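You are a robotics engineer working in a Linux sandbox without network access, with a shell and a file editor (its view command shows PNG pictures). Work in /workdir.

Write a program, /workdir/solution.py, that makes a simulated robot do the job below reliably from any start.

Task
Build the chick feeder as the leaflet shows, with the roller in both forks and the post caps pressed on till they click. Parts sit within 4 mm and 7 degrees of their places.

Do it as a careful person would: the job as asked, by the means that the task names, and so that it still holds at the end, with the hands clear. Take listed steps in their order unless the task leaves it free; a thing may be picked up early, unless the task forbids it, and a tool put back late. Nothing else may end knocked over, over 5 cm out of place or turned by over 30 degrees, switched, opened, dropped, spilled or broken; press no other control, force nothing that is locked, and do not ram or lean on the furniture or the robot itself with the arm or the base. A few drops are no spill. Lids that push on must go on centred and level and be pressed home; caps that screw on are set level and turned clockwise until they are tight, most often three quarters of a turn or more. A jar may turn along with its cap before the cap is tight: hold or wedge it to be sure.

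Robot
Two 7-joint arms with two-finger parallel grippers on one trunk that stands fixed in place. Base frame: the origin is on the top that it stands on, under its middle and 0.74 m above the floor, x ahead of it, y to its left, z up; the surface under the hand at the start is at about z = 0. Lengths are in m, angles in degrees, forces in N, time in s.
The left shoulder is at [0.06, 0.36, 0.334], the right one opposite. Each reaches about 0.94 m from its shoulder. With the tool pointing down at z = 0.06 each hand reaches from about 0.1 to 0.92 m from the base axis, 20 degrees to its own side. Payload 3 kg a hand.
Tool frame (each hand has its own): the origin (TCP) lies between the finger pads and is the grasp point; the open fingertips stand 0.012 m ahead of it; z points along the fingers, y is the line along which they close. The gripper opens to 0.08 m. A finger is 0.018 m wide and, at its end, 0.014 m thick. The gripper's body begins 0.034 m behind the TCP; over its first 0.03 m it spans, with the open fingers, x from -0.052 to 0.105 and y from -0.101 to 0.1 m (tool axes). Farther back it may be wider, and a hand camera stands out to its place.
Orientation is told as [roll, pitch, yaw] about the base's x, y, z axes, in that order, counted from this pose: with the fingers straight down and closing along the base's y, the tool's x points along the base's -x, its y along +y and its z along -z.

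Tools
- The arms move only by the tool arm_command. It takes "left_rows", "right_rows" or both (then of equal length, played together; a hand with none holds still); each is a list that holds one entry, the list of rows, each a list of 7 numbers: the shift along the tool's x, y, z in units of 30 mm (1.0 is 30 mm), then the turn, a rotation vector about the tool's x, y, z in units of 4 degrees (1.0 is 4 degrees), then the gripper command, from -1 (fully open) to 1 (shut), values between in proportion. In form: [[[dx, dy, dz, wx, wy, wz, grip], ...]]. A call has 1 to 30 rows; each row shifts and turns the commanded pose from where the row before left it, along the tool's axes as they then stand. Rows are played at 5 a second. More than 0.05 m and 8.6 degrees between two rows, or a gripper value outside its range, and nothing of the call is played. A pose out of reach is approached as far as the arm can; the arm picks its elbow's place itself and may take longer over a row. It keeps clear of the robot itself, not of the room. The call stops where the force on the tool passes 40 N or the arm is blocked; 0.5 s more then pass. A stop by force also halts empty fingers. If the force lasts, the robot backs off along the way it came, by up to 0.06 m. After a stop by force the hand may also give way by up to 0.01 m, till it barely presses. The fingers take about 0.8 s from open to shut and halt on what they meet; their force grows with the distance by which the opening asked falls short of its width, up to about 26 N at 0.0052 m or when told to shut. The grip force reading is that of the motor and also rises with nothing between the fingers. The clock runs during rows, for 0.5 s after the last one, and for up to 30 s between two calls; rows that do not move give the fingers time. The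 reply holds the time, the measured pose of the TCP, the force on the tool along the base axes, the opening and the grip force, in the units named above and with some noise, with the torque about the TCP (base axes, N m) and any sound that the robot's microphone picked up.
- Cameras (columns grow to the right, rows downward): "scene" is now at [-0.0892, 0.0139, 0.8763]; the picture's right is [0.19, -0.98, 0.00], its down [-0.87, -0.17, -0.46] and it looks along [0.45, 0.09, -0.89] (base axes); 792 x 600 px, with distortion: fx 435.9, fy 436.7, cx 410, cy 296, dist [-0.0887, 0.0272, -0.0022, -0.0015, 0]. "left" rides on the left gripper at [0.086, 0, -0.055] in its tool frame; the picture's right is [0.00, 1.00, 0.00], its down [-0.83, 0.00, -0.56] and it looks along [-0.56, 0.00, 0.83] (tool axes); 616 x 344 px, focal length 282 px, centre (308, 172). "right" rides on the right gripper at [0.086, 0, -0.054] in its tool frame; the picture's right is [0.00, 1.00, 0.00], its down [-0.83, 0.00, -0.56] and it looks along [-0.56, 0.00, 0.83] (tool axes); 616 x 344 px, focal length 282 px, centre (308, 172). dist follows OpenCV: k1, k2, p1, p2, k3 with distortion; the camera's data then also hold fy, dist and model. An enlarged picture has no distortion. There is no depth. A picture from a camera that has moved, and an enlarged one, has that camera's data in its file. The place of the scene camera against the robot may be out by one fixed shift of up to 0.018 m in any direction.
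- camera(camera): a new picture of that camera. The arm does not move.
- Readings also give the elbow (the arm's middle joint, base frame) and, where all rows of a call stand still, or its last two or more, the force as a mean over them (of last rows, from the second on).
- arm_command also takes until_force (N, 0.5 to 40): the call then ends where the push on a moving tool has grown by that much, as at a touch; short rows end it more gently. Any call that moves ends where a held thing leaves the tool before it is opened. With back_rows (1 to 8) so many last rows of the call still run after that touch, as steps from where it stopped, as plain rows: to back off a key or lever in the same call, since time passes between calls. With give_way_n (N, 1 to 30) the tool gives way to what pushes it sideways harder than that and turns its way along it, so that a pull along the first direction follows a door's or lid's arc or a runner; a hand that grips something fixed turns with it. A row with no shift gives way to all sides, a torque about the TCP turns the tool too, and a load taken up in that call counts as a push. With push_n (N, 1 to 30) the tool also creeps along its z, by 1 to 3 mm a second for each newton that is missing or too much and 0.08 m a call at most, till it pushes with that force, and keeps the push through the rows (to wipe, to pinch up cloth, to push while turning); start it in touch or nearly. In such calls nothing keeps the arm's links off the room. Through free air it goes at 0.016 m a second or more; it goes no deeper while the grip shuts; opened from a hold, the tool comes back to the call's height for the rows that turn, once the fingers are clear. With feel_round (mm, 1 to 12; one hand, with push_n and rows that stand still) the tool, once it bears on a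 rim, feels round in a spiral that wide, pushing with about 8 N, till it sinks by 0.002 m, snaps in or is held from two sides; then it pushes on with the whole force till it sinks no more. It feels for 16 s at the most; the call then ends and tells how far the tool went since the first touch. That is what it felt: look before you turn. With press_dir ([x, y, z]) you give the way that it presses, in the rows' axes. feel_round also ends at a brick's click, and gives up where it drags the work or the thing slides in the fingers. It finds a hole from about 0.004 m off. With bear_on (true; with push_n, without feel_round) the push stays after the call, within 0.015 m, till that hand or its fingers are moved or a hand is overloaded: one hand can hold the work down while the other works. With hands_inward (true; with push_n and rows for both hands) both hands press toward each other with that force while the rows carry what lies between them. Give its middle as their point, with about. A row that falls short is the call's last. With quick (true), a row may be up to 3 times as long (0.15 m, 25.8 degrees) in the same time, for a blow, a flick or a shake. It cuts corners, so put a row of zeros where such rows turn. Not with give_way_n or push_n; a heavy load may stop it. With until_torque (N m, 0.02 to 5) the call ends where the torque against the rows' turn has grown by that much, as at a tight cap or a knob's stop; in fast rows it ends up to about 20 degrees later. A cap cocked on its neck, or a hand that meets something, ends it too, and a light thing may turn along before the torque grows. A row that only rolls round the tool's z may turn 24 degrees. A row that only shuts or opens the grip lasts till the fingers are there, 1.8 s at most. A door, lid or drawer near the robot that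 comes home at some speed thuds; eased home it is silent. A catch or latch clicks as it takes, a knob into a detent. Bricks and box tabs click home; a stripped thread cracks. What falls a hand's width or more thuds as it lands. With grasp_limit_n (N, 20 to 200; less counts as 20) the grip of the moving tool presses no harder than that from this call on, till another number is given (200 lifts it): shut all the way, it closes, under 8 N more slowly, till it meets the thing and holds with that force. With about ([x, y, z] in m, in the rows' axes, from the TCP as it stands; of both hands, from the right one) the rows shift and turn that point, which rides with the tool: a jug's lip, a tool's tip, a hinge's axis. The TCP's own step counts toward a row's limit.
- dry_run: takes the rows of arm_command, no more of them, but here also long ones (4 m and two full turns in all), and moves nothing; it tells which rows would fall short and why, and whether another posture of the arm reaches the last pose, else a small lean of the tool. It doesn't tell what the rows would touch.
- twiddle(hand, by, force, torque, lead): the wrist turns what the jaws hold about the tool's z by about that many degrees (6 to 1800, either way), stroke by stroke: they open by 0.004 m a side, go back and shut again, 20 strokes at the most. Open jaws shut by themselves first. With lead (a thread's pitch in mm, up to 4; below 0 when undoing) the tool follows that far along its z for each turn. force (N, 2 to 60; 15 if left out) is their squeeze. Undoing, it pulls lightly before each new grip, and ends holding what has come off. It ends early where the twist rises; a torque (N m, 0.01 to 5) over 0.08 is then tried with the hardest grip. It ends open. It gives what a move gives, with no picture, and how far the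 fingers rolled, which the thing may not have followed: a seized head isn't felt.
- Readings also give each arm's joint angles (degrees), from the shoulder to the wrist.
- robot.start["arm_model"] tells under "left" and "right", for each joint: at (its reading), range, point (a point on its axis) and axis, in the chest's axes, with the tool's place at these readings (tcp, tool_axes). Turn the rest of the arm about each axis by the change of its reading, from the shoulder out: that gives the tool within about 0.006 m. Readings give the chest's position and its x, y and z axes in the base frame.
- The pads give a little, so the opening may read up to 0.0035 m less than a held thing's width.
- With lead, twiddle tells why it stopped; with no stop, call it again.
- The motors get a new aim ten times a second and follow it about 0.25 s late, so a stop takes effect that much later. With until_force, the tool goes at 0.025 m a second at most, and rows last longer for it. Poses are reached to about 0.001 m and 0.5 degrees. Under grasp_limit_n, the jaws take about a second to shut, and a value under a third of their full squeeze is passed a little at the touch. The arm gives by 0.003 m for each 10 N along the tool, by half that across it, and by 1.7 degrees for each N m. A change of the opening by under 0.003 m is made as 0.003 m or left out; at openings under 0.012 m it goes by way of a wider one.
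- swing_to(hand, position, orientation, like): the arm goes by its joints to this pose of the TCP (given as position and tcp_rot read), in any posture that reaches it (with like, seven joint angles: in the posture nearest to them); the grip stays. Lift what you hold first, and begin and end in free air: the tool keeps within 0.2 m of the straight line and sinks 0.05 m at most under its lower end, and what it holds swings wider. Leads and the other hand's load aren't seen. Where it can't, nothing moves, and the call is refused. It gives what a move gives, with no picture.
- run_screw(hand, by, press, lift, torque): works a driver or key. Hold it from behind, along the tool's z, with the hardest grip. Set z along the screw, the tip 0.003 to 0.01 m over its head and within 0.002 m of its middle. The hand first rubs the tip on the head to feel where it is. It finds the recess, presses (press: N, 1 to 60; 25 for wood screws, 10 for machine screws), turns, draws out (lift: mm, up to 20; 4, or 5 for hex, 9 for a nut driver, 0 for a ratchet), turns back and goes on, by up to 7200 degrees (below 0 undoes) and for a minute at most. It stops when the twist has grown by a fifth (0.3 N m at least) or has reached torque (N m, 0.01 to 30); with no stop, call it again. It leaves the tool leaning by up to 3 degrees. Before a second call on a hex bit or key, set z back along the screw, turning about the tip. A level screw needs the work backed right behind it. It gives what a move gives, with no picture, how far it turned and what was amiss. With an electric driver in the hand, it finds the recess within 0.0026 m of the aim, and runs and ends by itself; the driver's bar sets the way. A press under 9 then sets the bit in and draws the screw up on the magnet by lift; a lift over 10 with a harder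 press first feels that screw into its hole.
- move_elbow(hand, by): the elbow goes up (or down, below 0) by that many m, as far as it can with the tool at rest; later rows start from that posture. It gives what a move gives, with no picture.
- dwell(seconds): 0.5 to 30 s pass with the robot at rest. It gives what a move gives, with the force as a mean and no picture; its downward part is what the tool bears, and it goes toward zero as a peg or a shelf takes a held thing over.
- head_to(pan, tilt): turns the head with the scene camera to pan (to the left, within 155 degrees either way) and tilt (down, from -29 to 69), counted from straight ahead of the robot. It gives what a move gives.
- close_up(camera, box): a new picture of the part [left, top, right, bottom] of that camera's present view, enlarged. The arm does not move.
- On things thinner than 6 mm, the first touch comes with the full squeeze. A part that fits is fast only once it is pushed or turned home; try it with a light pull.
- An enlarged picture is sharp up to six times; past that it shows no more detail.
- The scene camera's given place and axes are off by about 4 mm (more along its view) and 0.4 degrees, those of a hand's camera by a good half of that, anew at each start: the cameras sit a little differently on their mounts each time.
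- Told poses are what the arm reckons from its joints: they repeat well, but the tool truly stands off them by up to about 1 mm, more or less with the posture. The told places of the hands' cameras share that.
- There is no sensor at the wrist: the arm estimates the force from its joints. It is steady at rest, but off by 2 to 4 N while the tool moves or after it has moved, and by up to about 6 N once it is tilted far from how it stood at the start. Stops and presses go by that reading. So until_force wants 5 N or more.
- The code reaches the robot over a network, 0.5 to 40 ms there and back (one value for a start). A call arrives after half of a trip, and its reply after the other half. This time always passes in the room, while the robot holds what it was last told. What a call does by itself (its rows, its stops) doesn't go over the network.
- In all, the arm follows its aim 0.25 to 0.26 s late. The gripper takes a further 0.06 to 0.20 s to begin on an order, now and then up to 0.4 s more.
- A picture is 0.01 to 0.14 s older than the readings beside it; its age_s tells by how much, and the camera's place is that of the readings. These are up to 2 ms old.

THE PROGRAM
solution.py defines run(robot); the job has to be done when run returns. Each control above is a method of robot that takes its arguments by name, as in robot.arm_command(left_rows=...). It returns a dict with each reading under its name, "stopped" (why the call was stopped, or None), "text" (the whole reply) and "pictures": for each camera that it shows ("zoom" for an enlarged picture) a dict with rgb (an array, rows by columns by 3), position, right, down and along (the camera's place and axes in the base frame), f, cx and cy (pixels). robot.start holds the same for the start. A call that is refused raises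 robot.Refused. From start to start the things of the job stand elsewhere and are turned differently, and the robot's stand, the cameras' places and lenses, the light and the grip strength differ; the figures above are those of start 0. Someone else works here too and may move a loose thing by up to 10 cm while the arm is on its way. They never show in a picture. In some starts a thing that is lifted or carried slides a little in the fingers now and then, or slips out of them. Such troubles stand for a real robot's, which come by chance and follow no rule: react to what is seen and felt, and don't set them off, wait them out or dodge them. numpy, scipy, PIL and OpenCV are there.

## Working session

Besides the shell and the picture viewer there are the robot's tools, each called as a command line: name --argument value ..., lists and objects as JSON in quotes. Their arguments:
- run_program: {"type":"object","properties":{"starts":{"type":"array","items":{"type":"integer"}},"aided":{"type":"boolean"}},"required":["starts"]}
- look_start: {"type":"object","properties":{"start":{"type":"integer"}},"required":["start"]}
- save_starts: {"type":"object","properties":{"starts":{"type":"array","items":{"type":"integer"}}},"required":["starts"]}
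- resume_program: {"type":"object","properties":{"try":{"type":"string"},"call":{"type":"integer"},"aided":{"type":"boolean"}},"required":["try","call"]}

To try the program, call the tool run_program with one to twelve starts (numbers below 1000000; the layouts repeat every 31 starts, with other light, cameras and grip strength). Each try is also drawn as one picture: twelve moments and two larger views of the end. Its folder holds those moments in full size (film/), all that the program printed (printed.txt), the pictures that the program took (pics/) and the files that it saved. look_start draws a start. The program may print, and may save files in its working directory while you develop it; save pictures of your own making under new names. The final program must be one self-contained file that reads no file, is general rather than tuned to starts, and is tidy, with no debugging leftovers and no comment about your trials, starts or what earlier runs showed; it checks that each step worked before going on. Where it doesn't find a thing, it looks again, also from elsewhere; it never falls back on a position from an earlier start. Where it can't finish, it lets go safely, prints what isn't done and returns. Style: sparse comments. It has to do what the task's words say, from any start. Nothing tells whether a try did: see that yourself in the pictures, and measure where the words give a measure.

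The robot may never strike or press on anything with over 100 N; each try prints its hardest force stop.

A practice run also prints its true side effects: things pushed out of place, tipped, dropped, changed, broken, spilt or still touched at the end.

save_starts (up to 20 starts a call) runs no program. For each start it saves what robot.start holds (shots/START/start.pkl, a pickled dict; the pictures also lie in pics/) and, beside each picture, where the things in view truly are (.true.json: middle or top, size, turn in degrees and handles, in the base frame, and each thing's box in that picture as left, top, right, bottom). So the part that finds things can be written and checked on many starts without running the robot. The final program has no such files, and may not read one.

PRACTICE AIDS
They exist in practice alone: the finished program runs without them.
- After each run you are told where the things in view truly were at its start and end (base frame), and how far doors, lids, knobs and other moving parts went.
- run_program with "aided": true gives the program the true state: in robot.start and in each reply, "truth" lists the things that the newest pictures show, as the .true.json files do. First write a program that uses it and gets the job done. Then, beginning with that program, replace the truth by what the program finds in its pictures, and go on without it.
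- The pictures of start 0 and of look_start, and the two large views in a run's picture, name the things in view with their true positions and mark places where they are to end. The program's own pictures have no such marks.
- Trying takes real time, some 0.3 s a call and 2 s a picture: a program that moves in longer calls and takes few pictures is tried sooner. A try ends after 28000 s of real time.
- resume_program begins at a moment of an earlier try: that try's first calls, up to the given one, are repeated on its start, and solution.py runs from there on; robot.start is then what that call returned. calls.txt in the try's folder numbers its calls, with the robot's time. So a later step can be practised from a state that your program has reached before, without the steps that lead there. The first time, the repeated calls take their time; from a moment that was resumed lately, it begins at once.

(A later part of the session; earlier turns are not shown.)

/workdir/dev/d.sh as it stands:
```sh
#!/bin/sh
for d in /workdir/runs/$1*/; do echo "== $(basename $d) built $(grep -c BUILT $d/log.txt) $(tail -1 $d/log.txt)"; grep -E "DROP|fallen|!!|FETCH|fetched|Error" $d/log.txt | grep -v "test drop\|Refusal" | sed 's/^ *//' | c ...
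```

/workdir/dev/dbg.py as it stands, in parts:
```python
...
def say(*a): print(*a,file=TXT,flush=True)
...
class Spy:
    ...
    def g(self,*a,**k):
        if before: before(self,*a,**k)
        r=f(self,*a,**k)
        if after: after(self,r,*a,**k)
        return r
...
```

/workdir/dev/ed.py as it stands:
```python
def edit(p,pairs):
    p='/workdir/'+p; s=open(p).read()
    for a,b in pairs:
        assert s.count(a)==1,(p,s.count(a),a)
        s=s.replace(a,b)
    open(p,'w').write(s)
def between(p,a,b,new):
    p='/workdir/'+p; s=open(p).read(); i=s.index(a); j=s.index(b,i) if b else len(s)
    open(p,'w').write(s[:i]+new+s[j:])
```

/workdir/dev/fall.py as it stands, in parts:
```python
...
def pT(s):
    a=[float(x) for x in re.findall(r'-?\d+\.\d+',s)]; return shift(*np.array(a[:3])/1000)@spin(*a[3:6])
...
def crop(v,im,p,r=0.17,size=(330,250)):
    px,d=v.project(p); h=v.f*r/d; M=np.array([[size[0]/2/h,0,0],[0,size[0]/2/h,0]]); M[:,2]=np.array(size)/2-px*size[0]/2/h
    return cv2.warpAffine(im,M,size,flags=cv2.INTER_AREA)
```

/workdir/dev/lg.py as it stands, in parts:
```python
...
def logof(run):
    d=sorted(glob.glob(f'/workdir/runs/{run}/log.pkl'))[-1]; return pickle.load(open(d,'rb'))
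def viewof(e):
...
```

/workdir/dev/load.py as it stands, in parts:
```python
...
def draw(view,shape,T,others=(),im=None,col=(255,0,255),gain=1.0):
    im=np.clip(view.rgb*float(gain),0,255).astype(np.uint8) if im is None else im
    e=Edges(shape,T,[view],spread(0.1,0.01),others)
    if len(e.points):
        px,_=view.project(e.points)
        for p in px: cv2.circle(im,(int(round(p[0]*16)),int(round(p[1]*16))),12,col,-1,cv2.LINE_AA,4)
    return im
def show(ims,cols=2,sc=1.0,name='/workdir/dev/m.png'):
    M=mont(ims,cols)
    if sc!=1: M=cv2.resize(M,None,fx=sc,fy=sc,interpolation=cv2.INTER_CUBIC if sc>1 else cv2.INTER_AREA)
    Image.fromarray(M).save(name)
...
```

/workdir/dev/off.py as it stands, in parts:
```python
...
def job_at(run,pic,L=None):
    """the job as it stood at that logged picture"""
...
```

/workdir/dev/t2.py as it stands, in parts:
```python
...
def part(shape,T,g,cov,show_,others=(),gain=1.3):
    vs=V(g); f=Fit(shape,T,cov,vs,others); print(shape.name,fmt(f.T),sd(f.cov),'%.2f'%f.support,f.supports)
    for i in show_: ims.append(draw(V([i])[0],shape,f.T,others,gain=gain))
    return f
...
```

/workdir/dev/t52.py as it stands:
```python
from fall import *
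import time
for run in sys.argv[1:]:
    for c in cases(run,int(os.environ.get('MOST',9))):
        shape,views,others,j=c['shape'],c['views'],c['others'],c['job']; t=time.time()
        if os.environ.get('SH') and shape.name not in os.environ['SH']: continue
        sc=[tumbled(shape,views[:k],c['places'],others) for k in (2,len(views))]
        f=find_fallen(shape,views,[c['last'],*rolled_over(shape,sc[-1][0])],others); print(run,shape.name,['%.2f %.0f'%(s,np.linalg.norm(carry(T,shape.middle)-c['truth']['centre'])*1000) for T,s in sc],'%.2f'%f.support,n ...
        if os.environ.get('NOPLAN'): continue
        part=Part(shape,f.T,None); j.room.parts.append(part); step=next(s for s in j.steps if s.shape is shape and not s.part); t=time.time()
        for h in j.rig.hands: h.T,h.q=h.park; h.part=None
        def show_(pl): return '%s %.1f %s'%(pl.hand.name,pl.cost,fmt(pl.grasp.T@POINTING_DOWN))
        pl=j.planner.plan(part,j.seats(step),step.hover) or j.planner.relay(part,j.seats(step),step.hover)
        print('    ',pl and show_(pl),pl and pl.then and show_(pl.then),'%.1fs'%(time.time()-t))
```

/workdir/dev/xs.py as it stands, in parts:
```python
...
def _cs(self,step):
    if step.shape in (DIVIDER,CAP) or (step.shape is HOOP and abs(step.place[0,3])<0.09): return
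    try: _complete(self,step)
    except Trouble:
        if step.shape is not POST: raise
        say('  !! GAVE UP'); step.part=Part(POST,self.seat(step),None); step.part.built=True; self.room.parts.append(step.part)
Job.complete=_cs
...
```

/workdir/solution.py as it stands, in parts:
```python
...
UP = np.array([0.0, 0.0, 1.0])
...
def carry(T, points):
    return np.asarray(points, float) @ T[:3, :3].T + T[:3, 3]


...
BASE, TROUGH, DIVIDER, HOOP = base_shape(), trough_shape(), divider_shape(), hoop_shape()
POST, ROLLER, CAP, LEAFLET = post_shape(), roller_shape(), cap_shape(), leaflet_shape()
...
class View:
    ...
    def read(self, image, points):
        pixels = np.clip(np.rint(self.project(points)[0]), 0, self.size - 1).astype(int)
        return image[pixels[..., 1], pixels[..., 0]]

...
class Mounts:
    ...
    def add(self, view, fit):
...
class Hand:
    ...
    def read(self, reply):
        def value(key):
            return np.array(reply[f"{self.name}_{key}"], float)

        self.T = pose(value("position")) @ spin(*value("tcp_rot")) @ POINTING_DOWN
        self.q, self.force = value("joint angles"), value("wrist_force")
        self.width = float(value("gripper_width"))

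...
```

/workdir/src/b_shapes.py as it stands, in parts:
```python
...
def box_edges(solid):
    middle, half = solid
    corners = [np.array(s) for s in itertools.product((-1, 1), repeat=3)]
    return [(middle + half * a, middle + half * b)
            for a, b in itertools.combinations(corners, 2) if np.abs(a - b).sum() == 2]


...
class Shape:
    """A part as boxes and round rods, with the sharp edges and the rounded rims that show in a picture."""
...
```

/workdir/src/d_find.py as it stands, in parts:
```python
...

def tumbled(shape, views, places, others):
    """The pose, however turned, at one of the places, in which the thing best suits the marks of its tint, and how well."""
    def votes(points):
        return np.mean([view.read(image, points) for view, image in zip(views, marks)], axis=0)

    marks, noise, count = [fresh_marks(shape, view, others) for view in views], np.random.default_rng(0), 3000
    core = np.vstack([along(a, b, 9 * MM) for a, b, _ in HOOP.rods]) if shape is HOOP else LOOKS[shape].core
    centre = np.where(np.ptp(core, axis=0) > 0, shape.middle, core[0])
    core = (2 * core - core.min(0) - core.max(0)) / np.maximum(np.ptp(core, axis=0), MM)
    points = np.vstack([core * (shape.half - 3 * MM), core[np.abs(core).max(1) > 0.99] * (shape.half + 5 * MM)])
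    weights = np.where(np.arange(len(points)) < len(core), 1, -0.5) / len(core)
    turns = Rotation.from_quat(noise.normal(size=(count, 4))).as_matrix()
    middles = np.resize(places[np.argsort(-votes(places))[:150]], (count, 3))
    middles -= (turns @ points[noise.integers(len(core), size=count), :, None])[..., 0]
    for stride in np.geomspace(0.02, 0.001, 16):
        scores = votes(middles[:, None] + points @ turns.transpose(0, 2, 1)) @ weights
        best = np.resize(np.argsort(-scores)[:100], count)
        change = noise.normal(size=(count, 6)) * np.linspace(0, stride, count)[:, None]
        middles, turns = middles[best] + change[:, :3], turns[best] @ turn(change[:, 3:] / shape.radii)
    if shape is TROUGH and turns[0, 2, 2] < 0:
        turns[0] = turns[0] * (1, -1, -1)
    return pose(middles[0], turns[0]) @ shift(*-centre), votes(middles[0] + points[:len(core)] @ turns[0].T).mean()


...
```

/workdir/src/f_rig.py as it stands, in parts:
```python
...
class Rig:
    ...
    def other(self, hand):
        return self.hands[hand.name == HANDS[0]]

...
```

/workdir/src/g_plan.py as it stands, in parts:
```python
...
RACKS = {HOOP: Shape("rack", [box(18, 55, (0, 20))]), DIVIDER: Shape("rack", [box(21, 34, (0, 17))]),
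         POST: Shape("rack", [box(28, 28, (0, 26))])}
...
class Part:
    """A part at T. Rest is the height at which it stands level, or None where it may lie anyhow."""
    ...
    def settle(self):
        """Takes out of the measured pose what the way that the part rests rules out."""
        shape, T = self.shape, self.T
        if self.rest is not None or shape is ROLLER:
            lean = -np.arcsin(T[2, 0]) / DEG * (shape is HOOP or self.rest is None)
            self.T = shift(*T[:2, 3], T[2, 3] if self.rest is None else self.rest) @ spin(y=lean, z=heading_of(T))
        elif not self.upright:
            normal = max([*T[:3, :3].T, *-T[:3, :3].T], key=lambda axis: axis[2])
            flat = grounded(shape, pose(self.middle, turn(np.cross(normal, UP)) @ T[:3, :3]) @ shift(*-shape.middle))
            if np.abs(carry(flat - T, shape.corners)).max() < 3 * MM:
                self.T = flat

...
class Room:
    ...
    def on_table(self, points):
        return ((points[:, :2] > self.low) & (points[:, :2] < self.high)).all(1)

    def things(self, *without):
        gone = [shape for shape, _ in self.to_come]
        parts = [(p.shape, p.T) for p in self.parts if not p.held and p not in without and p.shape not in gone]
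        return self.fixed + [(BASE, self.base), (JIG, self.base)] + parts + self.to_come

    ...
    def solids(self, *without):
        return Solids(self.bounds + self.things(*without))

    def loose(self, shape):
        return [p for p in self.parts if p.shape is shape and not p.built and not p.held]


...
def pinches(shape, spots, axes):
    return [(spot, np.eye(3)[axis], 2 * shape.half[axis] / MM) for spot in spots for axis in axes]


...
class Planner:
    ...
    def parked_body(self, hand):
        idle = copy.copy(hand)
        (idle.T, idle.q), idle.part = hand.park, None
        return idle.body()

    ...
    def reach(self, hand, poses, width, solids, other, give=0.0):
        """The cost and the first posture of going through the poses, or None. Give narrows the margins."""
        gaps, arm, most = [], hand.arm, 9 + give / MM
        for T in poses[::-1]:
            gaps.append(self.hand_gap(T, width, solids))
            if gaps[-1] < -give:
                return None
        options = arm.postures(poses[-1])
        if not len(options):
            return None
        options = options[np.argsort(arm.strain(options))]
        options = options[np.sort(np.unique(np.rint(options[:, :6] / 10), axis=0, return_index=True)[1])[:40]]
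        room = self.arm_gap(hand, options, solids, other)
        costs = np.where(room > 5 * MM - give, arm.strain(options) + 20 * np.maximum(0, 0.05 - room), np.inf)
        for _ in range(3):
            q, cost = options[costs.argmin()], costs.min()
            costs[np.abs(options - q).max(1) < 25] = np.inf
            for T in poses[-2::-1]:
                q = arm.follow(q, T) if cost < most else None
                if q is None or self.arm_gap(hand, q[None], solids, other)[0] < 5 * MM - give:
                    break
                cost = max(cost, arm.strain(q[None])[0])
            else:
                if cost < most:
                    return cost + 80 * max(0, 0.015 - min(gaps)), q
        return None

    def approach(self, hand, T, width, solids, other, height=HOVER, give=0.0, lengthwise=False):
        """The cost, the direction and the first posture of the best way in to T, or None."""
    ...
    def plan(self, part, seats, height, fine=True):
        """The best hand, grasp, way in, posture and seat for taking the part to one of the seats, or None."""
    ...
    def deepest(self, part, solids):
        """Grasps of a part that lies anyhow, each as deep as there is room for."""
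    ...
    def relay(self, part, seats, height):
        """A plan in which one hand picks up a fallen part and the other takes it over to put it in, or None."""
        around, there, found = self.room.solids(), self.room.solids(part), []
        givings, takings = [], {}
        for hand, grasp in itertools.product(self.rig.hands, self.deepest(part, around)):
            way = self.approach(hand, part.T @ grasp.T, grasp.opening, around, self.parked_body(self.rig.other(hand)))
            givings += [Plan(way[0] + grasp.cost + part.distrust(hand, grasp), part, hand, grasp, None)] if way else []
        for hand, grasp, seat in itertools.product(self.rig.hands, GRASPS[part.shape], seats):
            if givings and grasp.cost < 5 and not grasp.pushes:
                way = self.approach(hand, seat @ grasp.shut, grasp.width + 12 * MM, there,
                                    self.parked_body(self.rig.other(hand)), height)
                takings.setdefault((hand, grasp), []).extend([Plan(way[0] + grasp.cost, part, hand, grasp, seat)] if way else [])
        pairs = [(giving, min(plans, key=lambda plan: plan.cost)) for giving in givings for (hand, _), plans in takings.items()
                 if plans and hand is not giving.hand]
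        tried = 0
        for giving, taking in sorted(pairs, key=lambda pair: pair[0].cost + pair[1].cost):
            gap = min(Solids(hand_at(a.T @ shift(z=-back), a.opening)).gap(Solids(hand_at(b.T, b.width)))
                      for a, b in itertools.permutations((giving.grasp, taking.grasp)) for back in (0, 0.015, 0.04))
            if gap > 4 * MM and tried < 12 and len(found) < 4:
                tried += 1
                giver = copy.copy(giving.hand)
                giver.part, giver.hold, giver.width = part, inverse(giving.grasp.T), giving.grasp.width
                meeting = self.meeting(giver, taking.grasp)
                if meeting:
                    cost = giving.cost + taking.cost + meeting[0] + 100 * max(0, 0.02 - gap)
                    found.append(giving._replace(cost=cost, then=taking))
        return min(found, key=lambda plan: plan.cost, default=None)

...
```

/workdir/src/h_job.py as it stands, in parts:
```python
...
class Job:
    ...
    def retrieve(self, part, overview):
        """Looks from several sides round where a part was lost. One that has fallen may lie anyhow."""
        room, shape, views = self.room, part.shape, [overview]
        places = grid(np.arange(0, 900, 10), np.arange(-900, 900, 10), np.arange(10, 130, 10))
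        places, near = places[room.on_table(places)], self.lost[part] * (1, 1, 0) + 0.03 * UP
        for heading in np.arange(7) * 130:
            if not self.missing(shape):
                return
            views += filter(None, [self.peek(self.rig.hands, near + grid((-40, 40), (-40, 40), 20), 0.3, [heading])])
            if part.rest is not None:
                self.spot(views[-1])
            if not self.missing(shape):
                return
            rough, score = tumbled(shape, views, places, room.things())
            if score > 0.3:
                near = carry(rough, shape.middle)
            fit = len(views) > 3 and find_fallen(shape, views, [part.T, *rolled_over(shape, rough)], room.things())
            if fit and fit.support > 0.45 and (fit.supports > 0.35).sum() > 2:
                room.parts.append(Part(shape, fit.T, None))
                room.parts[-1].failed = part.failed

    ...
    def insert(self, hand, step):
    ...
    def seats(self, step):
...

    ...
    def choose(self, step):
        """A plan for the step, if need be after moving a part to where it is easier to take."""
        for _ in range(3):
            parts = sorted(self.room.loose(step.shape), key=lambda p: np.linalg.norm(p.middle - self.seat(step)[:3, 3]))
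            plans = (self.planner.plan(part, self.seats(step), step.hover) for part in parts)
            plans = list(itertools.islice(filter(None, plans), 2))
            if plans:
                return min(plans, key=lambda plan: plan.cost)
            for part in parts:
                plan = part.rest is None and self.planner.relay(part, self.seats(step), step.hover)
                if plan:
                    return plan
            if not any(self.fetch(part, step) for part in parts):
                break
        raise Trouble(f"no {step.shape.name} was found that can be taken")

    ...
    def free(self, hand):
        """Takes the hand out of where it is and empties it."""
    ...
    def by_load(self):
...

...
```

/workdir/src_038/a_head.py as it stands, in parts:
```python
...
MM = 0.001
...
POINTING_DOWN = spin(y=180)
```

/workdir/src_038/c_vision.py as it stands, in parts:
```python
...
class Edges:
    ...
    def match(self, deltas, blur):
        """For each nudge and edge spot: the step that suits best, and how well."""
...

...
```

View /workdir/dev/m.png

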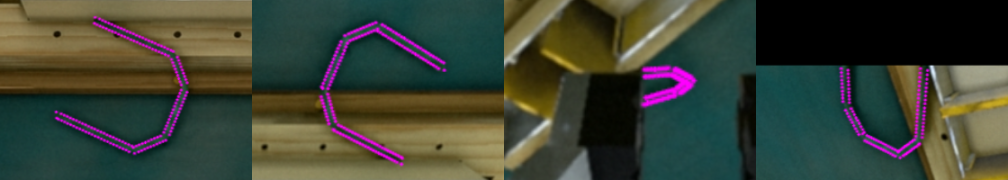

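```bash
cd /workdir && cat > /tmp/e5.py <<'EOF'
import sys; sys.path.insert(0,'/workdir/dev')
from ed import *
between('src/h_job.py','''        for _ in range(3):
            parts = sorted''','''            if not any(self.fetch''','''        planner, seats = self.planner, self.seats(step)
        for _ in range(3):
            parts = self.room.loose(step.shape)
            parts.sort(key=lambda part: (part.rest is not None, np.linalg.norm(part.middle - seats[0][:3, 3])))
            plans = (planner.plan(part, seats, step.hover) or planner.relay(part, seats, step.hover) for part in parts)
            plans = list(itertools.islice(filter(None, plans), 2))
            if plans:
                return min(plans, key=lambda plan: plan.cost - 15 * (plan.part.rest is None))  # a fallen one may be in the way
''')
edit('src/g_plan.py',[
('''        around, there, found = self.room.solids(), self.room.solids(part), []
''','''        if part.rest is not None:
            return None
        around, there, found = self.room.solids(), self.room.solids(part), []
'''),
])
edit('src/d_find.py',[
('def tumbled(shape, views, places, others):','def tumbled(shape, views, places, others, hint):'),
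('''    for stride in np.geomspace(0.02, 0.001, 16):
''','''    middles[0], turns[0] = carry(hint, centre), hint[:3, :3]
    for stride in np.geomspace(0.02, 0.001, 16):
'''),
])
edit('src/h_job.py',[
('tumbled(shape, views, places, room.things())','tumbled(shape, views, places, room.things(), rough)'),
('''        places, near = places[room.on_table(places)], self.lost[part] * (1, 1, 0) + 0.03 * UP
''','''        places, near, rough = places[room.on_table(places)], self.lost[part] * (1, 1, 0) + 0.03 * UP, part.T
'''),
])
edit('dev/t52.py',[("sc=[tumbled(shape,views[:k],c['places'],others) for k in (2,len(views))]","sc=[(c['last'],0)]\n        for k in range(2,len(views)+1): sc.append(tumbled(shape,views[:k],c['places'],others,sc[-1][0]))\n        sc.pop(0)")])
EOF
python /tmp/e5.py; cat > dev/xs2.py <<'EOF'

# short job with one part of most kinds
_complete=Job.complete; GAVE=set()
def _cs(self,step):
    i=self.steps.index(step)
    if i not in KEEP or step.shape in GAVE: return
    try: _complete(self,step)
    except Trouble:
        say('  !! GAVE UP'); GAVE.add(step.shape)
        if step.shape in (POST,TROUGH): raise
        self.lost={}; self.steps=[s for s in self.steps]; step.shape_=step.shape
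        self.room.parts=[p for p in self.room.parts if not (p.shape is step.shape and p.rest is None and not p.built)]
        for h in self.by_load(): self.free(h)
        MISS.add(step.shape)
MISS=set(); _missing=Job.missing
Job.missing=lambda self,shape:0 if shape in MISS else _missing(self,shape)
Job.complete=_cs
Job.look_ahead=lambda self:None
RESTARTS=4
EOF
echo 'DROP_COUNT={"divider":1,"hoop":1,"cap":1}; KEEP=(0,1,3,7,8,11)' > /tmp/dc.py; dev/build.sh dev/dbg.py dev/xd.py /tmp/dc.py dev/xs2.py; python -c "import ast;ast.parse(open('solution.py').read())"; cd dev;  MOST=1 python t52.py 038_start101
```

```text
038_start101 hoop ['0.86 2', '0.60 2', '0.65 2'] 0.60 [0.71 0.67 0.37 0.53] err [-0.5 -0.1  1.1] tilt 90/90 4.5s
     right 11.4 [ 11.61 -37.21  82.86] [ 74.48 -45.99  83.68] left 4.7 [ 0.    0.   96.59] [  0. -30. -90.] 8.6s
```

run_program --starts '[103,104,105,108]' --aided true

```text
start 103: the program ran to its end; ended at 166 s after 94 calls; force stops 0; side effects: none; picture: runs/039_start103/film.png
truly, at the start (base frame, m): feed trough middle [0.22, 0.02, 0.02], turned 98.0 degrees; wire hoop middle [0.415, -0.149, 0.052], turned -90.0 degrees; wire hoop middle [0.415, -0.193, 0.052], turned -90.0 degrees; wire hoop middle [0.415, -0.237, 0.052], turned -90.0 degrees; wire hoop middle [0.415, -0.281, 0.052], turned -90.0 degrees; wire hoop middle [0.415, -0.325, 0.052], turned -90.0 degrees; trough divider middle [0.28, -0.15, 0.033], turned -90.0 degrees; forked post middle [0.375, 0.48, 0.076], turned -90.0 degrees; trough divider middle [0.28, -0.2, 0.033], turned -90.0 degrees; forked post middle [0.375, 0.405, 0.076], turned -90.0 degrees; guard roller middle [0.34, 0.335, 0.017], turned 0.0 degrees; post cap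 middle [0.433, -0.395, 0.009], turned -67.0 degrees; post cap middle [0.143, -0.221, 0.009], turned 146.0 degrees; leaflet middle [0.652, 0.007, 0.133], turned -81.0 degrees; feeder base middle [0.385, 0.09, 0.019], turned -90.0 degrees
truly, at the end (base frame, m): feed trough middle [0.385, 0.09, 0.051], turned 90.0 degrees; wire hoop middle [0.415, -0.149, 0.052], turned -90.0 degrees; wire hoop middle [0.415, -0.193, 0.052], turned -90.0 degrees; wire hoop middle [0.415, -0.237, 0.052], turned -90.0 degrees; wire hoop middle [0.415, -0.281, 0.052], turned -90.0 degrees; wire hoop middle [0.415, -0.325, 0.052], turned -90.0 degrees; trough divider middle [0.387, -0.018, 0.084], turned -90.0 degrees; forked post middle [0.375, 0.48, 0.076], turned -90.0 degrees; trough divider middle [0.28, -0.2, 0.033], turned -90.0 degrees; forked post middle [0.375, 0.405, 0.076], turned -90.0 degrees; guard roller middle [0.34, 0.335, 0.017], turned 0.0 degrees; post cap middle [0.433, -0.395, 0.009], turned -67.0 degrees; post cap middle [0.143, -0.221, 0.009], turned 146.0 degrees; feeder base middle [0.385, 0.09, 0.019], turned -90.0 degrees; leaflet middle [0.652, 0.007, 0.133], turned -81.0 degrees
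~~
TypeError: can't multiply sequence by non-int of type 'numpy.bool'

start 104: the program ran to its end; ended at 822 s after 490 calls; force stops 1, the hardest at 42 N; side effects: none; picture: runs/039_start104/film.png
truly, at the start (base frame, m): feed trough middle [0.175, 0.051, 0.02], turned -118.0 degrees; wire hoop middle [0.415, -0.249, 0.052], turned -90.0 degrees; wire hoop middle [0.415, -0.293, 0.052], turned -90.0 degrees; wire hoop middle [0.415, -0.337, 0.052], turned -90.0 degrees; wire hoop middle [0.415, -0.381, 0.052], turned -90.0 degrees; wire hoop middle [0.415, -0.425, 0.052], turned -90.0 degrees; trough divider middle [0.28, -0.25, 0.033], turned -90.0 degrees; forked post middle [0.375, 0.38, 0.076], turned -90.0 degrees; trough divider middle [0.28, -0.3, 0.033], turned -90.0 degrees; forked post middle [0.375, 0.305, 0.076], turned -90.0 degrees; guard roller middle [0.34, 0.235, 0.017], turned 0.0 degrees; post cap middle [0.161, -0.245, 0.009], turned -11.0 degrees; post cap middle [0.525, -0.137, 0.009], turned -32.0 degrees; leaflet middle [0.686, 0.025, 0.133], turned -87.0 degrees; feeder base middle [0.385, -0.01, 0.019], turned -90.0 degrees
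truly, at the end (base frame, m): feed trough middle [0.385, -0.01, 0.051], turned 90.0 degrees; wire hoop middle [0.623, -0.151, 0.004], turned 170.0 degrees; wire hoop middle [0.385, -0.104, 0.064], turned -90.0 degrees; wire hoop middle [0.446, -0.11, 0.06], turned -82.0 degrees; wire hoop middle [0.415, -0.381, 0.052], turned -90.0 degrees; wire hoop middle [0.385, 0.084, 0.064], turned -90.0 degrees; trough divider middle [0.544, -0.097, 0.012], turned -121.0 degrees; forked post middle [0.375, 0.38, 0.076], turned -90.0 degrees; trough divider middle [0.386, -0.034, 0.063], turned -90.0 degrees; forked post middle [0.385, -0.153, 0.087], turned -90.0 degrees; guard roller middle [0.34, 0.235, 0.017], turned 0.0 degrees; post cap middle [0.385, -0.153, 0.16], turned -90.0 degrees; post cap middle [0.523, -0.139, 0.009], turned -32.0 degrees
Not done: divider, hoop, hoop, hoop, post, roller, cap.

start 105: the program ran to its end; ended at 620 s after 417 calls; force stops 0; side effects: none; picture: runs/039_start105/film.png
truly, at the start (base frame, m): feed trough middle [0.116, 0.03, 0.02], turned 80.0 degrees; wire hoop middle [0.415, -0.15, 0.052], turned -90.0 degrees; wire hoop middle [0.415, -0.194, 0.052], turned -90.0 degrees; wire hoop middle [0.415, -0.238, 0.052], turned -90.0 degrees; wire hoop middle [0.415, -0.282, 0.052], turned -90.0 degrees; wire hoop middle [0.415, -0.326, 0.052], turned -90.0 degrees; trough divider middle [0.28, -0.15, 0.033], turned -90.0 degrees; forked post middle [0.375, 0.48, 0.076], turned -90.0 degrees; trough divider middle [0.28, -0.2, 0.033], turned -90.0 degrees; forked post middle [0.375, 0.405, 0.076], turned -90.0 degrees; guard roller middle [0.34, 0.335, 0.017], turned 0.0 degrees; post cap middle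 [0.317, -0.278, 0.009], turned 115.0 degrees; post cap middle [0.22, -0.019, 0.009], turned 33.0 degrees; leaflet middle [0.621, -0.003, 0.133], turned -85.0 degrees; feeder base middle [0.385, 0.09, 0.019], turned -90.0 degrees
truly, at the end (base frame, m): feed trough middle [0.384, 0.09, 0.051], turned 90.0 degrees; wire hoop middle [0.385, 0.186, 0.064], turned -90.0 degrees; wire hoop middle [0.385, -0.006, 0.064], turned -90.0 degrees; wire hoop middle [0.415, -0.238, 0.052], turned -90.0 degrees; wire hoop middle [0.415, -0.282, 0.052], turned -90.0 degrees; wire hoop middle [0.415, -0.326, 0.052], turned -90.0 degrees; trough divider middle [0.306, -0.101, 0.016], turned -106.0 degrees; forked post middle [0.385, -0.053, 0.087], turned -90.0 degrees; trough divider middle [0.384, 0.066, 0.063], turned -91.0 degrees; forked post middle [0.375, 0.405, 0.076], turned -90.0 degrees; guard roller middle [0.34, 0.335, 0.017], turned 0.0 degrees; post cap middle [0.317, -0.278, 0.009], turned 115.0 degrees; post cap middle [0.224, -0.008, 0.009], turned 26.0 degrees
Not done: divider, hoop, hoop, hoop, post, roller, cap, cap.

start 108: the program ran to its end; ended at 879 s after 507 calls; force stops 1, the hardest at 40 N; side effects: none; picture: runs/039_start108/film.png
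truly, at the start (base frame, m): feed trough middle [0.146, -0.172, 0.02], turned 29.0 degrees; wire hoop middle [0.415, -0.35, 0.052], turned -90.0 degrees; wire hoop middle [0.415, -0.394, 0.052], turned -90.0 degrees; wire hoop middle [0.415, -0.438, 0.052], turned -90.0 degrees; wire hoop middle [0.415, -0.482, 0.052], turned -90.0 degrees; wire hoop middle [0.415, -0.526, 0.052], turned -90.0 degrees; trough divider middle [0.28, -0.35, 0.033], turned -90.0 degrees; forked post middle [0.375, 0.28, 0.076], turned -90.0 degrees; trough divider middle [0.28, -0.4, 0.033], turned -90.0 degrees; forked post middle [0.375, 0.205, 0.076], turned -90.0 degrees; guard roller middle [0.172, 0.158, 0.013], turned -102.0 degrees; post cap middle [0.479, -0.591, 0.009], turned -51.0 degrees; post cap middle [0.604, -0.416, 0.009], turned 118.0 degrees; leaflet middle [0.67, -0.135, 0.133], turned -86.0 degrees; feeder base middle [0.385, -0.11, 0.019], turned -90.0 degrees
truly, at the end (base frame, m): feed trough middle [0.384, -0.109, 0.051], turned -90.0 degrees; wire hoop middle [0.529, -0.216, 0.003], turned 94.0 degrees; wire hoop middle [0.415, -0.394, 0.052], turned -90.0 degrees; wire hoop middle [0.385, -0.206, 0.064], turned -90.0 degrees; wire hoop middle [0.223, -0.541, 0.003], turned -131.0 degrees; wire hoop middle [0.384, -0.012, 0.064], turned -90.0 degrees; trough divider middle [0.283, -0.289, 0.003], turned -106.0 degrees; forked post middle [0.375, 0.28, 0.076], turned -90.0 degrees; trough divider middle [0.384, -0.133, 0.063], turned -90.0 degrees; forked post middle [0.385, -0.253, 0.087], turned -90.0 degrees; guard roller middle [0.172, 0.158, 0.013], turned -102.0 degrees; post cap middle [0.517, -0.398, 0.017], turned -115.0 degrees; post cap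 middle [0.385, -0.253, 0.16], turned 180.0 degrees
solution.py:2150: UserWarning: Gimbal lock detected. Setting third angle to zero since it is not possible to uniquely determine all angles.
  if before: before(self,*a,**k)
Not done: divider, hoop, hoop, hoop, post, roller, cap.
```

```bash
cd /workdir && tail -12 runs/039_start103/log.txt | cut -c1-200; sed -i 's/DROP|fallen|/DROP|fallen|relay|handed|BUILT|/' dev/d.sh; W=150 N=45 dev/d.sh 039_start10[458]
```

```text
    ~~~~~~~~~^^^^^^
  File "solution.py", line 2151, in g
    r=f(self,*a,**k)
  File "solution.py", line 1787, in pick
    self.grip(plan)
    ~~~~~~~~~^^^^^^
  File "solution.py", line 1759, in grip
    for side in (-0.06, 0.06) * (grasp.width < 0.01):  # thin parts are seen edge on from straight above
                ~~~~~~~~~~~~~~^~~~~~~~~~~~~~~~~~~~~~
TypeError: can't multiply sequence by non-int of type 'numpy.bool'

END t=166 calls 94 real 203 cpu 60
== 039_start104 built 6 END t=822 calls 490 real 854 cpu 216
 !! Moved the trough has been moved
 BUILT trough 0.82 [-0.73 0.23 -0.75][0.04 0.02 -0.15] err[0.4 -0.4 -0.7] tilt 0
 DROP divider 0.78 [371.2 -85.1 109.3][0.1 0.0 90.1]
 fallen divider pic 46 views 4 0.63 [0.59 0.66 0.76 0.53] [570.5 -83.7 4.2][-19.0 71.2 -123.3] err[-0.9 0.4 1.0] tilt 74 cpu 1.4
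 relay None cpu 0.1
 BUILT divider 0.78 [-0.24 -0.18 0.61][-0.11 -0.35 0.26] err[-1.5 0.7 0.5] tilt 0
 DROP hoop 0.51 [403.9 -181.1 87.1][0.2 -1.4 89.7]
 fallen hoop pic 71 views 4 0.57 [0.59 0.22 0.60 0.63] [630.0 -102.3 7.1][-108.5 -86.8 -170.6] err[-0.6 1.3 2.3] tilt 90 cpu 1.0
 fallen divider pic 74 views 4 0.70 [0.78 0.66 0.64 0.72] [546.5 -68.8 5.5][20.8 -74.2 60.7] err[-1.3 0.5 0.9] tilt 75 cpu 1.7
 relay None cpu 0.3
 BUILT hoop 0.67 [0.79 1.05 0.17][0.76 0.04 0.49] err[0.4 1.4 0.4] tilt 0
 relay None cpu 0.3
 DROP hoop 0.60 [445.8 -119.1 163.4][0.6 -0.9 86.9]
 fallen hoop pic 99 views 4 0.32 [0.26 0.33 0.32 0.39] [651.0 -149.9 -56.1][6.2 -49.2 -9.0] err[-8.4 1.7 -28.9] tilt 90 cpu 1.4
 fallen hoop pic 100 views 5 0.33 [0.34 0.34 0.39 0.25 0.35] [659.3 -158.0 -43.5][-23.1 -55.3 16.1] err[-3.8 1.1 -22.4] tilt 90 cpu 1.8
 fallen hoop pic 101 views 6 0.50 [0.42 0.54 0.52 0.55 0.47 0.49] [671.7 -160.4 -7.0][11.2 82.6 -177.1] err[1.6 -2.4 -5.0] tilt 90 cpu 2.2
 fallen hoop pic 102 views 7 0.46 [0.51 0.44 0.46 0.48 0.41 0.52 0.43] [672.0 -160.1 -4.0][10.8 84.0 -177.1] err[1.7 -2.5 -3.1] tilt 90 cpu 1.8
 fallen divider pic 105 views 4 0.69 [0.74 0.60 0.64 0.78] [546.4 -68.4 5.5][-20.6 73.4 -119.2] err[-1.4 0.9 1.3] tilt 75 cpu 1.7
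      2 relay None cpu 0.2
 BUILT hoop 0.71 [-0.27 0.15 0.29][2.66 -0.38 -0.31] err[-0.7 -0.1 0.2] tilt 3
 BUILT post 0.71 [-0.58 -0.28 -0.50][-0.38 0.16 0.51] err[-0.3 -0.2 -0.9] tilt 0
 DROP cap 0.74 [336.3 -185.1 173.3][0.3 -0.6 -2.1]
 fallen cap pic 139 views 4 0.43 [0.32 0.36 0.18 0.68] [337.2 -307.6 2.1][-37.4 -51.8 129.4] err[1.5 0.6 -2.5] tilt 0 cpu 1.5
 fallen cap pic 140 views 5 0.38 [0.27 0.61 0.19 0.34 0.47] [326.5 -318.1 -0.4][-39.7 56.6 -46.2] err[-0.4 -2.3 -5.6] tilt 0 cpu 2.3
 fallen cap pic 141 views 6 0.65 [0.38 0.73 0.62 0.92 0.62 0.61] [334.5 -314.8 0.7][-0.6 -0.1 86.3] err[-0.6 1.2 0.7] tilt 0 cpu 2.6
 fallen divider pic 144 views 4 0.66 [0.66 0.69 0.64 0.66] [546.5 -69.0 6.2][24.2 -74.5 57.3] err[-1.3 0.2 1.2] tilt 75 cpu 2.0
 fallen hoop pic 147 views 4 0.55 [0.58 0.54 0.57 0.53] [629.2 -102.2 5.8][140.7 -89.0 -59.5] err[-1.1 1.3 1.2] tilt 90 cpu 1.5
 !! Trouble the left arm was stopped on its way
 fallen cap pic 157 views 4 0.40 [0.18 0.65 0.23 0.43] [339.0 -304.2 3.5][-32.6 -64.2 123.4] err[3.7 3.4 -2.2] tilt 0 cpu 1.6
 fallen cap pic 158 views 5 0.67 [0.48 0.76 0.62 0.89 0.62] [334.4 -314.9 0.8][-0.1 -0.4 86.2] err[-0.7 1.1 0.8] tilt 0 cpu 2.1
 fallen divider pic 161 views 4 0.65 [0.60 0.66 0.71 0.64] [546.3 -68.9 6.0][28.3 -74.5 53.3] err[-1.4 0.1 0.9] tilt 75 cpu 1.4
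 fallen hoop pic 164 views 4 0.47 [0.50 0.40 0.46 0.53] [671.9 -161.3 -1.9][17.3 85.2 -171.5] err[1.7 -2.9 -2.1] tilt 90 cpu 1.7
 fallen hoop pic 165 views 5 0.54 [0.53 0.48 0.50 0.60 0.64] [671.4 -163.0 -1.9][34.3 83.8 -156.3] err[1.4 -3.1 -1.5] tilt 90 cpu 1.8
 !! Moved the cap lies otherwise than it seemed
 fallen divider pic 176 views 4 0.66 [0.61 0.68 0.67 0.68] [546.2 -68.9 6.0][25.3 -74.2 56.4] err[-1.5 0.2 1.1] tilt 75 cpu 1.3
 fallen hoop pic 179 views 4 0.47 [0.53 0.42 0.45 0.47] [672.5 -160.9 0.2][-11.2 86.5 160.4] err[2.1 -3.0 -0.9] tilt 90 cpu 1.3
 fallen hoop pic 180 views 5 0.44 [0.53 0.45 0.20 0.42 0.53] [671.6 -160.7 -0.5][-0.8 85.5 170.9] err[1.3 -2.7 -0.8] tilt 90 cpu 1.8
 fallen hoop pic 181 views 6 0.59 [0.65 0.56 0.44 0.60 0.58 0.75] [672.1 -160.9 -1.1][18.5 85.8 -169.8] err[1.8 -2.9 -1.8] tilt 90 cpu 1.4
 fallen cap pic 184 views 4 0.71 [0.59 0.78 0.60 0.88] [334.2 -315.1 1.1][0.4 0.1 86.2] err[-0.7 0.9 1.1] tilt 0 cpu 2.1
 BUILT cap 0.88 [0.00 0.00 0.00][0.00 0.00 0.00] err[-1.3 0.6 0.3] tilt 0
== 039_start105 built 5 END t=620 calls 417 real 641 cpu 132
 BUILT trough 0.81 [-0.55 0.44 -0.83][0.12 0.25 -0.12] err[-0.3 -0.9 -0.7] tilt 0
 DROP divider 0.19 [309.8 -112.7 94.4][0.0 -0.1 -91.1]
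 fallen divider pic 38 views 4 0.64 [0.57 0.65 0.68 0.69] [298.1 -124.5 2.0][1.9 -56.9 -108.1] err[-1.3 -0.1 1.8] tilt 59 cpu 1.6
 relay None cpu 2.8
 BUILT divider 0.73 [-0.33 -0.19 -1.08][-0.15 0.14 -0.30] err[-0.1 0.1 -1.4] tilt 0
 DROP hoop 0.67 [415.7 -189.6 128.2][0.1 -3.8 89.7]
 fallen hoop pic 63 views 4 0.67 [0.64 0.59 0.67 0.77] [413.5 -194.5 14.1][8.5 -9.9 94.4] err[-0.7 -0.1 -0.2] tilt 13 cpu 1.4
 fallen divider pic 66 views 4 0.63 [0.56 0.63 0.72 0.60] [298.0 -124.7 2.0][-2.1 57.8 71.3] err[-1.2 -0.2 1.5] tilt 59 cpu 2.0
 BUILT hoop 0.69 [-0.29 1.29 0.44][0.90 1.98 0.18] err[0.7 0.1 0.8] tilt 0
 DROP hoop 0.42 [415.6 -146.8 114.0][0.1 -3.1 89.8]
 fallen hoop pic 91 views 4 0.67 [0.72 0.64 0.53 0.78] [413.9 -146.7 4.1][-0.7 -6.1 90.1] err[-0.7 -0.8 -0.2] tilt 6 cpu 2.0
 fallen divider pic 94 views 4 0.64 [0.58 0.64 0.73 0.61] [297.9 -124.7 2.1][-1.9 57.3 71.8] err[-1.5 -0.2 1.8] tilt 59 cpu 1.8
 BUILT hoop 0.66 [-0.27 1.32 -0.74][0.96 0.89 0.11] err[-0.0 0.2 -0.2] tilt 0
 BUILT post 0.69 [0.46 -0.53 -0.98][0.08 -0.01 0.34] err[-0.2 -1.3 -0.7] tilt 0
 DROP cap 0.35 [220.7 -20.2 105.6][0.0 -0.0 -56.9]
 fallen cap pic 128 views 4 0.72 [0.71 0.68 0.80 0.71] [223.6 -8.9 0.6][-0.8 0.8 26.0] err[-0.4 -0.7 0.6] tilt 0 cpu 1.5
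 fallen divider pic 131 views 4 0.63 [0.57 0.64 0.71 0.60] [298.2 -124.9 1.9][3.6 -57.0 -109.6] err[-1.4 -0.4 1.7] tilt 59 cpu 1.2
 !! Moved the cap lies otherwise than it seemed
 fallen divider pic 142 views 4 0.62 [0.57 0.62 0.69 0.58] [298.1 -124.9 2.1][2.6 -57.4 -108.5] err[-1.4 -0.4 1.7] tilt 59 cpu 1.4
 fallen cap pic 145 views 4 0.73 [0.70 0.68 0.82 0.73] [223.5 -8.7 1.0][-0.4 0.5 26.0] err[-0.4 -0.6 1.0] tilt 0 cpu 2.0
 !! Moved the cap lies otherwise than it seemed
 fallen divider pic 156 views 4 0.64 [0.57 0.68 0.74 0.57] [297.8 -125.0 2.3][3.8 -57.6 -110.2] err[-1.5 -0.4 1.8] tilt 59 cpu 1.9
 fallen cap pic 159 views 4 0.72 [0.70 0.68 0.77 0.75] [223.4 -8.8 0.9][-1.0 -0.5 -64.3] err[-0.5 -0.7 0.9] tilt 0 cpu 1.9
 !! Moved the cap lies otherwise than it seemed
 !! GAVE UP
== 039_start108 built 6 END t=878 calls 507 real 945 cpu 267
 !! Dropped the trough slipped out of the fingers
 fallen trough pic 27 views 4 0.55 [0.55 0.43 0.66 0.55] [144.6 -170.2 -0.5][0.3 0.1 -150.6] err[-0.5 0.9 -0.5] tilt 0 cpu 3.3
 BUILT trough 0.81 [-0.90 0.06 -0.48][-0.16 0.11 -0.03] err[0.6 0.2 -0.6] tilt 0
 DROP divider 0.11 [295.5 -331.6 91.7][-0.1 0.2 89.4]
 fallen divider pic 51 views 4 0.68 [0.55 0.81 0.68 0.69] [285.7 -318.6 2.5][2.9 89.1 98.6] err[-0.1 -0.8 -0.1] tilt 90 cpu 1.3
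 relay None cpu 0.1
 BUILT divider 0.51 [-0.21 0.52 -0.34][-0.24 -0.13 0.37] err[0.1 0.8 -1.0] tilt 0
 DROP hoop 0.48 [408.1 -276.1 113.0][0.5 -1.8 90.2]
 fallen hoop pic 83 views 4 0.56 [0.70 0.40 0.53 0.59] [525.8 -167.5 4.2][98.6 -89.2 -4.3] err[0.3 0.7 1.1] tilt 90 cpu 1.9
 fallen divider pic 86 views 4 0.74 [0.72 0.80 0.74 0.69] [280.1 -260.0 2.5][29.2 89.2 -55.5] err[-0.2 0.1 -0.2] tilt 90 cpu 1.9
 relay None cpu 1.9
 BUILT hoop 0.69 [-0.74 -1.20 -0.93][-0.77 0.41 -0.07] err[-0.6 -0.1 -1.1] tilt 0
 relay None cpu 1.6
 DROP hoop 0.62 [416.6 -477.3 126.2][-0.0 3.6 -90.2]
 fallen hoop pic 111 views 4 0.29 [0.33 0.39 0.06 0.15] [448.7 -351.5 16.4][-92.4 52.6 87.8] err[-14.3 42.7 -36.8] tilt 3 cpu 1.1
 fallen hoop pic 112 views 5 0.36 [0.69 0.59 0.01 0.43 0.19] [640.6 -159.2 -28.3][-47.8 39.7 -176.3] err[93.4 20.0 -6.5] tilt 90 cpu 1.3
 fallen hoop pic 113 views 6 0.13 [0.00 0.17 0.00 0.24 0.04 0.13] [773.2 -351.7 12.6][173.0 -8.8 85.3] err[250.7 -128.9 -37.5] tilt 90 cpu 1.4
 fallen hoop pic 114 views 7 0.16 [0.00 0.11 0.01 0.21 0.08 0.23 0.15] [779.1 -369.3 -17.6][177.3 -75.7 91.5] err[251.2 -106.8 -32.5] tilt 90 cpu 1.7
 !! Trouble the right arm was stopped on its way
 fallen hoop pic 124 views 4 0.25 [0.15 0.54 0.04 0.35] [425.7 -388.4 -66.8][-22.1 39.0 78.3] err[-1.3 36.7 -84.3] tilt 3 cpu 1.2
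 fallen hoop pic 124 views 4 0.23 [0.15 0.47 0.04 0.28] [425.8 -388.3 -66.6][-22.0 39.2 78.6] err[-1.2 36.9 -84.1] tilt 3 cpu 1.2
      2 fallen hoop pic 124 views 4 0.23 [0.15 0.47 0.04 0.28] [425.8 -388.3 -66.6][-22.0 39.2 78.6] err[-1.2 36.9 -84.1] tilt 3 cpu 1.1
 fallen hoop pic 124 views 4 0.23 [0.15 0.47 0.04 0.28] [425.8 -388.3 -66.6][-22.0 39.2 78.6] err[-1.2 36.9 -84.1] tilt 3 cpu 1.0
 fallen divider pic 127 views 4 0.71 [0.62 0.71 0.77 0.74] [279.9 -260.3 3.0][23.1 89.7 -61.5] err[-0.3 -0.2 0.1] tilt 90 cpu 1.3
 fallen hoop pic 130 views 4 0.63 [0.69 0.65 0.56 0.63] [525.8 -167.1 3.7][64.5 -89.6 29.6] err[0.2 1.1 0.9] tilt 90 cpu 1.8
 fallen hoop pic 131 views 5 0.64 [0.71 0.66 0.59 0.60 0.61] [525.7 -167.0 3.9][76.7 -89.5 17.5] err[0.2 1.1 1.0] tilt 90 cpu 2.4
 relay None cpu 1.7
 relay None cpu 1.9
 BUILT hoop 0.62 [0.14 -0.12 -0.49][-2.16 -1.29 0.23] err[-0.1 0.5 -0.8] tilt 2
 BUILT post 0.69 [-0.24 -0.06 -1.04][0.21 -0.03 0.22] err[0.2 -0.3 -1.7] tilt 0
 DROP cap 0.78 [432.0 -301.7 190.7][-0.2 2.1 -100.6]
 fallen cap pic 165 views 4 0.68 [0.63 0.80 0.58 0.68] [514.2 -406.9 16.5][90.5 0.6 157.6] err[0.7 -0.5 -0.5] tilt 90 cpu 2.2
 fallen divider pic 168 views 4 0.74 [0.74 0.76 0.77 0.70] [280.4 -260.0 3.2][-45.0 88.9 -129.6] err[0.1 0.1 0.6] tilt 90 cpu 1.8
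 fallen hoop pic 171 views 4 0.60 [0.65 0.59 0.62 0.55] [526.1 -167.3 4.6][111.0 -89.6 -17.0] err[0.4 0.9 1.5] tilt 90 cpu 2.0
 fallen hoop pic 172 views 5 0.43 [0.43 0.48 0.46 0.37 0.42] [531.8 -167.0 3.9][26.4 -89.0 67.5] err[6.1 1.1 1.7] tilt 90 cpu 1.3
 fallen hoop pic 173 views 6 0.41 [0.31 0.43 0.47 0.46 0.43 0.35] [531.3 -161.6 4.9][133.7 -88.5 -39.7] err[5.5 6.5 1.1] tilt 90 cpu 1.5
 fallen hoop pic 174 views 7 0.40 [0.32 0.43 0.47 0.46 0.43 0.36 0.32] [531.2 -161.6 4.9][144.4 -88.8 -50.4] err[5.5 6.5 1.1] tilt 90 cpu 2.3
 fallen hoop pic 175 views 8 0.58 [0.61 0.64 0.57 0.59 0.62 0.56 0.66 0.37] [526.1 -167.5 4.0][89.6 -89.1 4.5] err[0.5 0.6 1.0] tilt 90 cpu 3.1
 relay None cpu 5.8
 BUILT cap 0.82 [0.00 0.00 0.00][0.00 0.00 0.00] err[-0.3 0.1 -0.1] tilt 0
```

```bash
cd /workdir && python - <<'EOF'
import sys; sys.path.insert(0,'/workdir/dev')
from ed import *
edit('src/g_plan.py',[('2 * shape.half[axis] / MM)','float(2 * shape.half[axis] / MM))'),
('''        elif not self.upright:
''','''        elif shape not in RACKS or not self.upright:
''')])
EOF
cd dev; cat > t56.py <<'EOF'
from fall import *
import time
def setup(run,pic):
    L=logof(run); d=sorted(glob.glob(f'/workdir/runs/{run}/log.pkl'))[-1][:-7]
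    l=[l for l in open(d+'log.txt') if re.match(r'  fallen \w+ pic %d '%pic,l)][-1]; sh=SH[l.split()[1]]; T=pT(re.findall(r'\[[^\]]*\]\[[^\]]*\]',l)[0])
    j=job_at(run,pic,L); part=Part(sh,T,None); j.room.parts.append(part); step=next(s for s in j.steps if s.shape is sh and not s.part)
    for h in j.rig.hands: h.T,h.q=h.park; h.part=None
    return j,part,step,L
def show_(pl): return '%s %.1f %s'%(pl.hand.name,pl.cost,fmt(pl.grasp.T@POINTING_DOWN))
if __name__=='__main__':
  ims=[]
  for a in sys.argv[1:]:
    run,pic=a.split(':'); j,part,step,L=setup(run,int(pic)); P=j.planner; t=time.time()
    G=list(P.deepest(part,j.room.solids())); n=[sum(bool(P.approach(h,part.T@g.T,g.opening,j.room.solids(),P.parked_body(j.rig.other(h)))) for g in G) for h in j.rig.hands]
    M=[]; _m=P.meeting; P.meeting=lambda *a:(M.append(_m(*a)),M[-1])[1]
    pl=P.plan(part,j.seats(step),step.hover) or P.relay(part,j.seats(step),step.hover)
    print(a,part.shape.name,fmt(part.T),'grasps',len(G),n,'meet',[m and round(m[0],1) for m in M],'\n    ',pl and show_(pl),pl and pl.then and show_(pl.then),'%.1fs'%(time.time()-t))
    v=viewof(L[int(pic)-1]); im=draw(v,part.shape,part.T)
    for s,T in j.room.fixed:
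        s2=Shape('x',s.boxes,edges=[e for b in s.boxes for e in box_edges(b)]); im=draw(v,s2,T,im=im,col=(255,255,0))
    ims.append(crop(v,im,part.middle,0.15,(330,250)))
  show(ims,3,0.9)
EOF
python t56.py 039_start104:46 039_start104:71 039_start105:38 039_start108:51 039_start108:86 039_start108:83 039_start108:165 2>&1 | grep -v -i "warn\|return"; tail -22 ../runs/039_start103/log.txt | head -6 | cut -c1-200
```

```text
039_start104:46 divider [570.5 -83.7   4.2] [ -19.    71.2 -123.3] grasps 0 [0, 0] meet [] 
     None None 0.3s
039_start104:71 hoop [ 630.  -102.3    7.1] [-108.5  -86.8 -170.6] grasps 0 [0, 0] meet [] 
     None None 0.8s
039_start105:38 divider [ 298.1 -124.5    2. ] [   1.9  -56.9 -108.1] grasps 6 [6, 6] meet [] 
     None None 3.6s
039_start108:51 divider [ 285.7 -318.6    2.5] [ 2.9 90.  98.6] grasps 0 [0, 0] meet [] 
     None None 0.6s
039_start108:86 divider [ 280.1 -260.     2.5] [ 29.2  90.  -55.5] grasps 0 [0, 0] meet [] 
     None None 0.4s
039_start108:83 hoop [ 525.8  -167.5     2.42] [ 98.6 -90.   -4.3] grasps 8 [5, 8] meet [] 
     None None 2.1s
039_start108:165 cap [ 514.2 -406.9   17. ] [ 90.    0.  157.6] grasps 2 [0, 2] meet [] 
     None None 4.1s
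         ~~~~~~~~~^^^^^^^^^^^
  File "solution.py", line 2085, in complete
    return self.build(step)
           ~~~~~~~~~~^^^^^^
  File "solution.py", line 2151, in g
    r=f(self,*a,**k)
```

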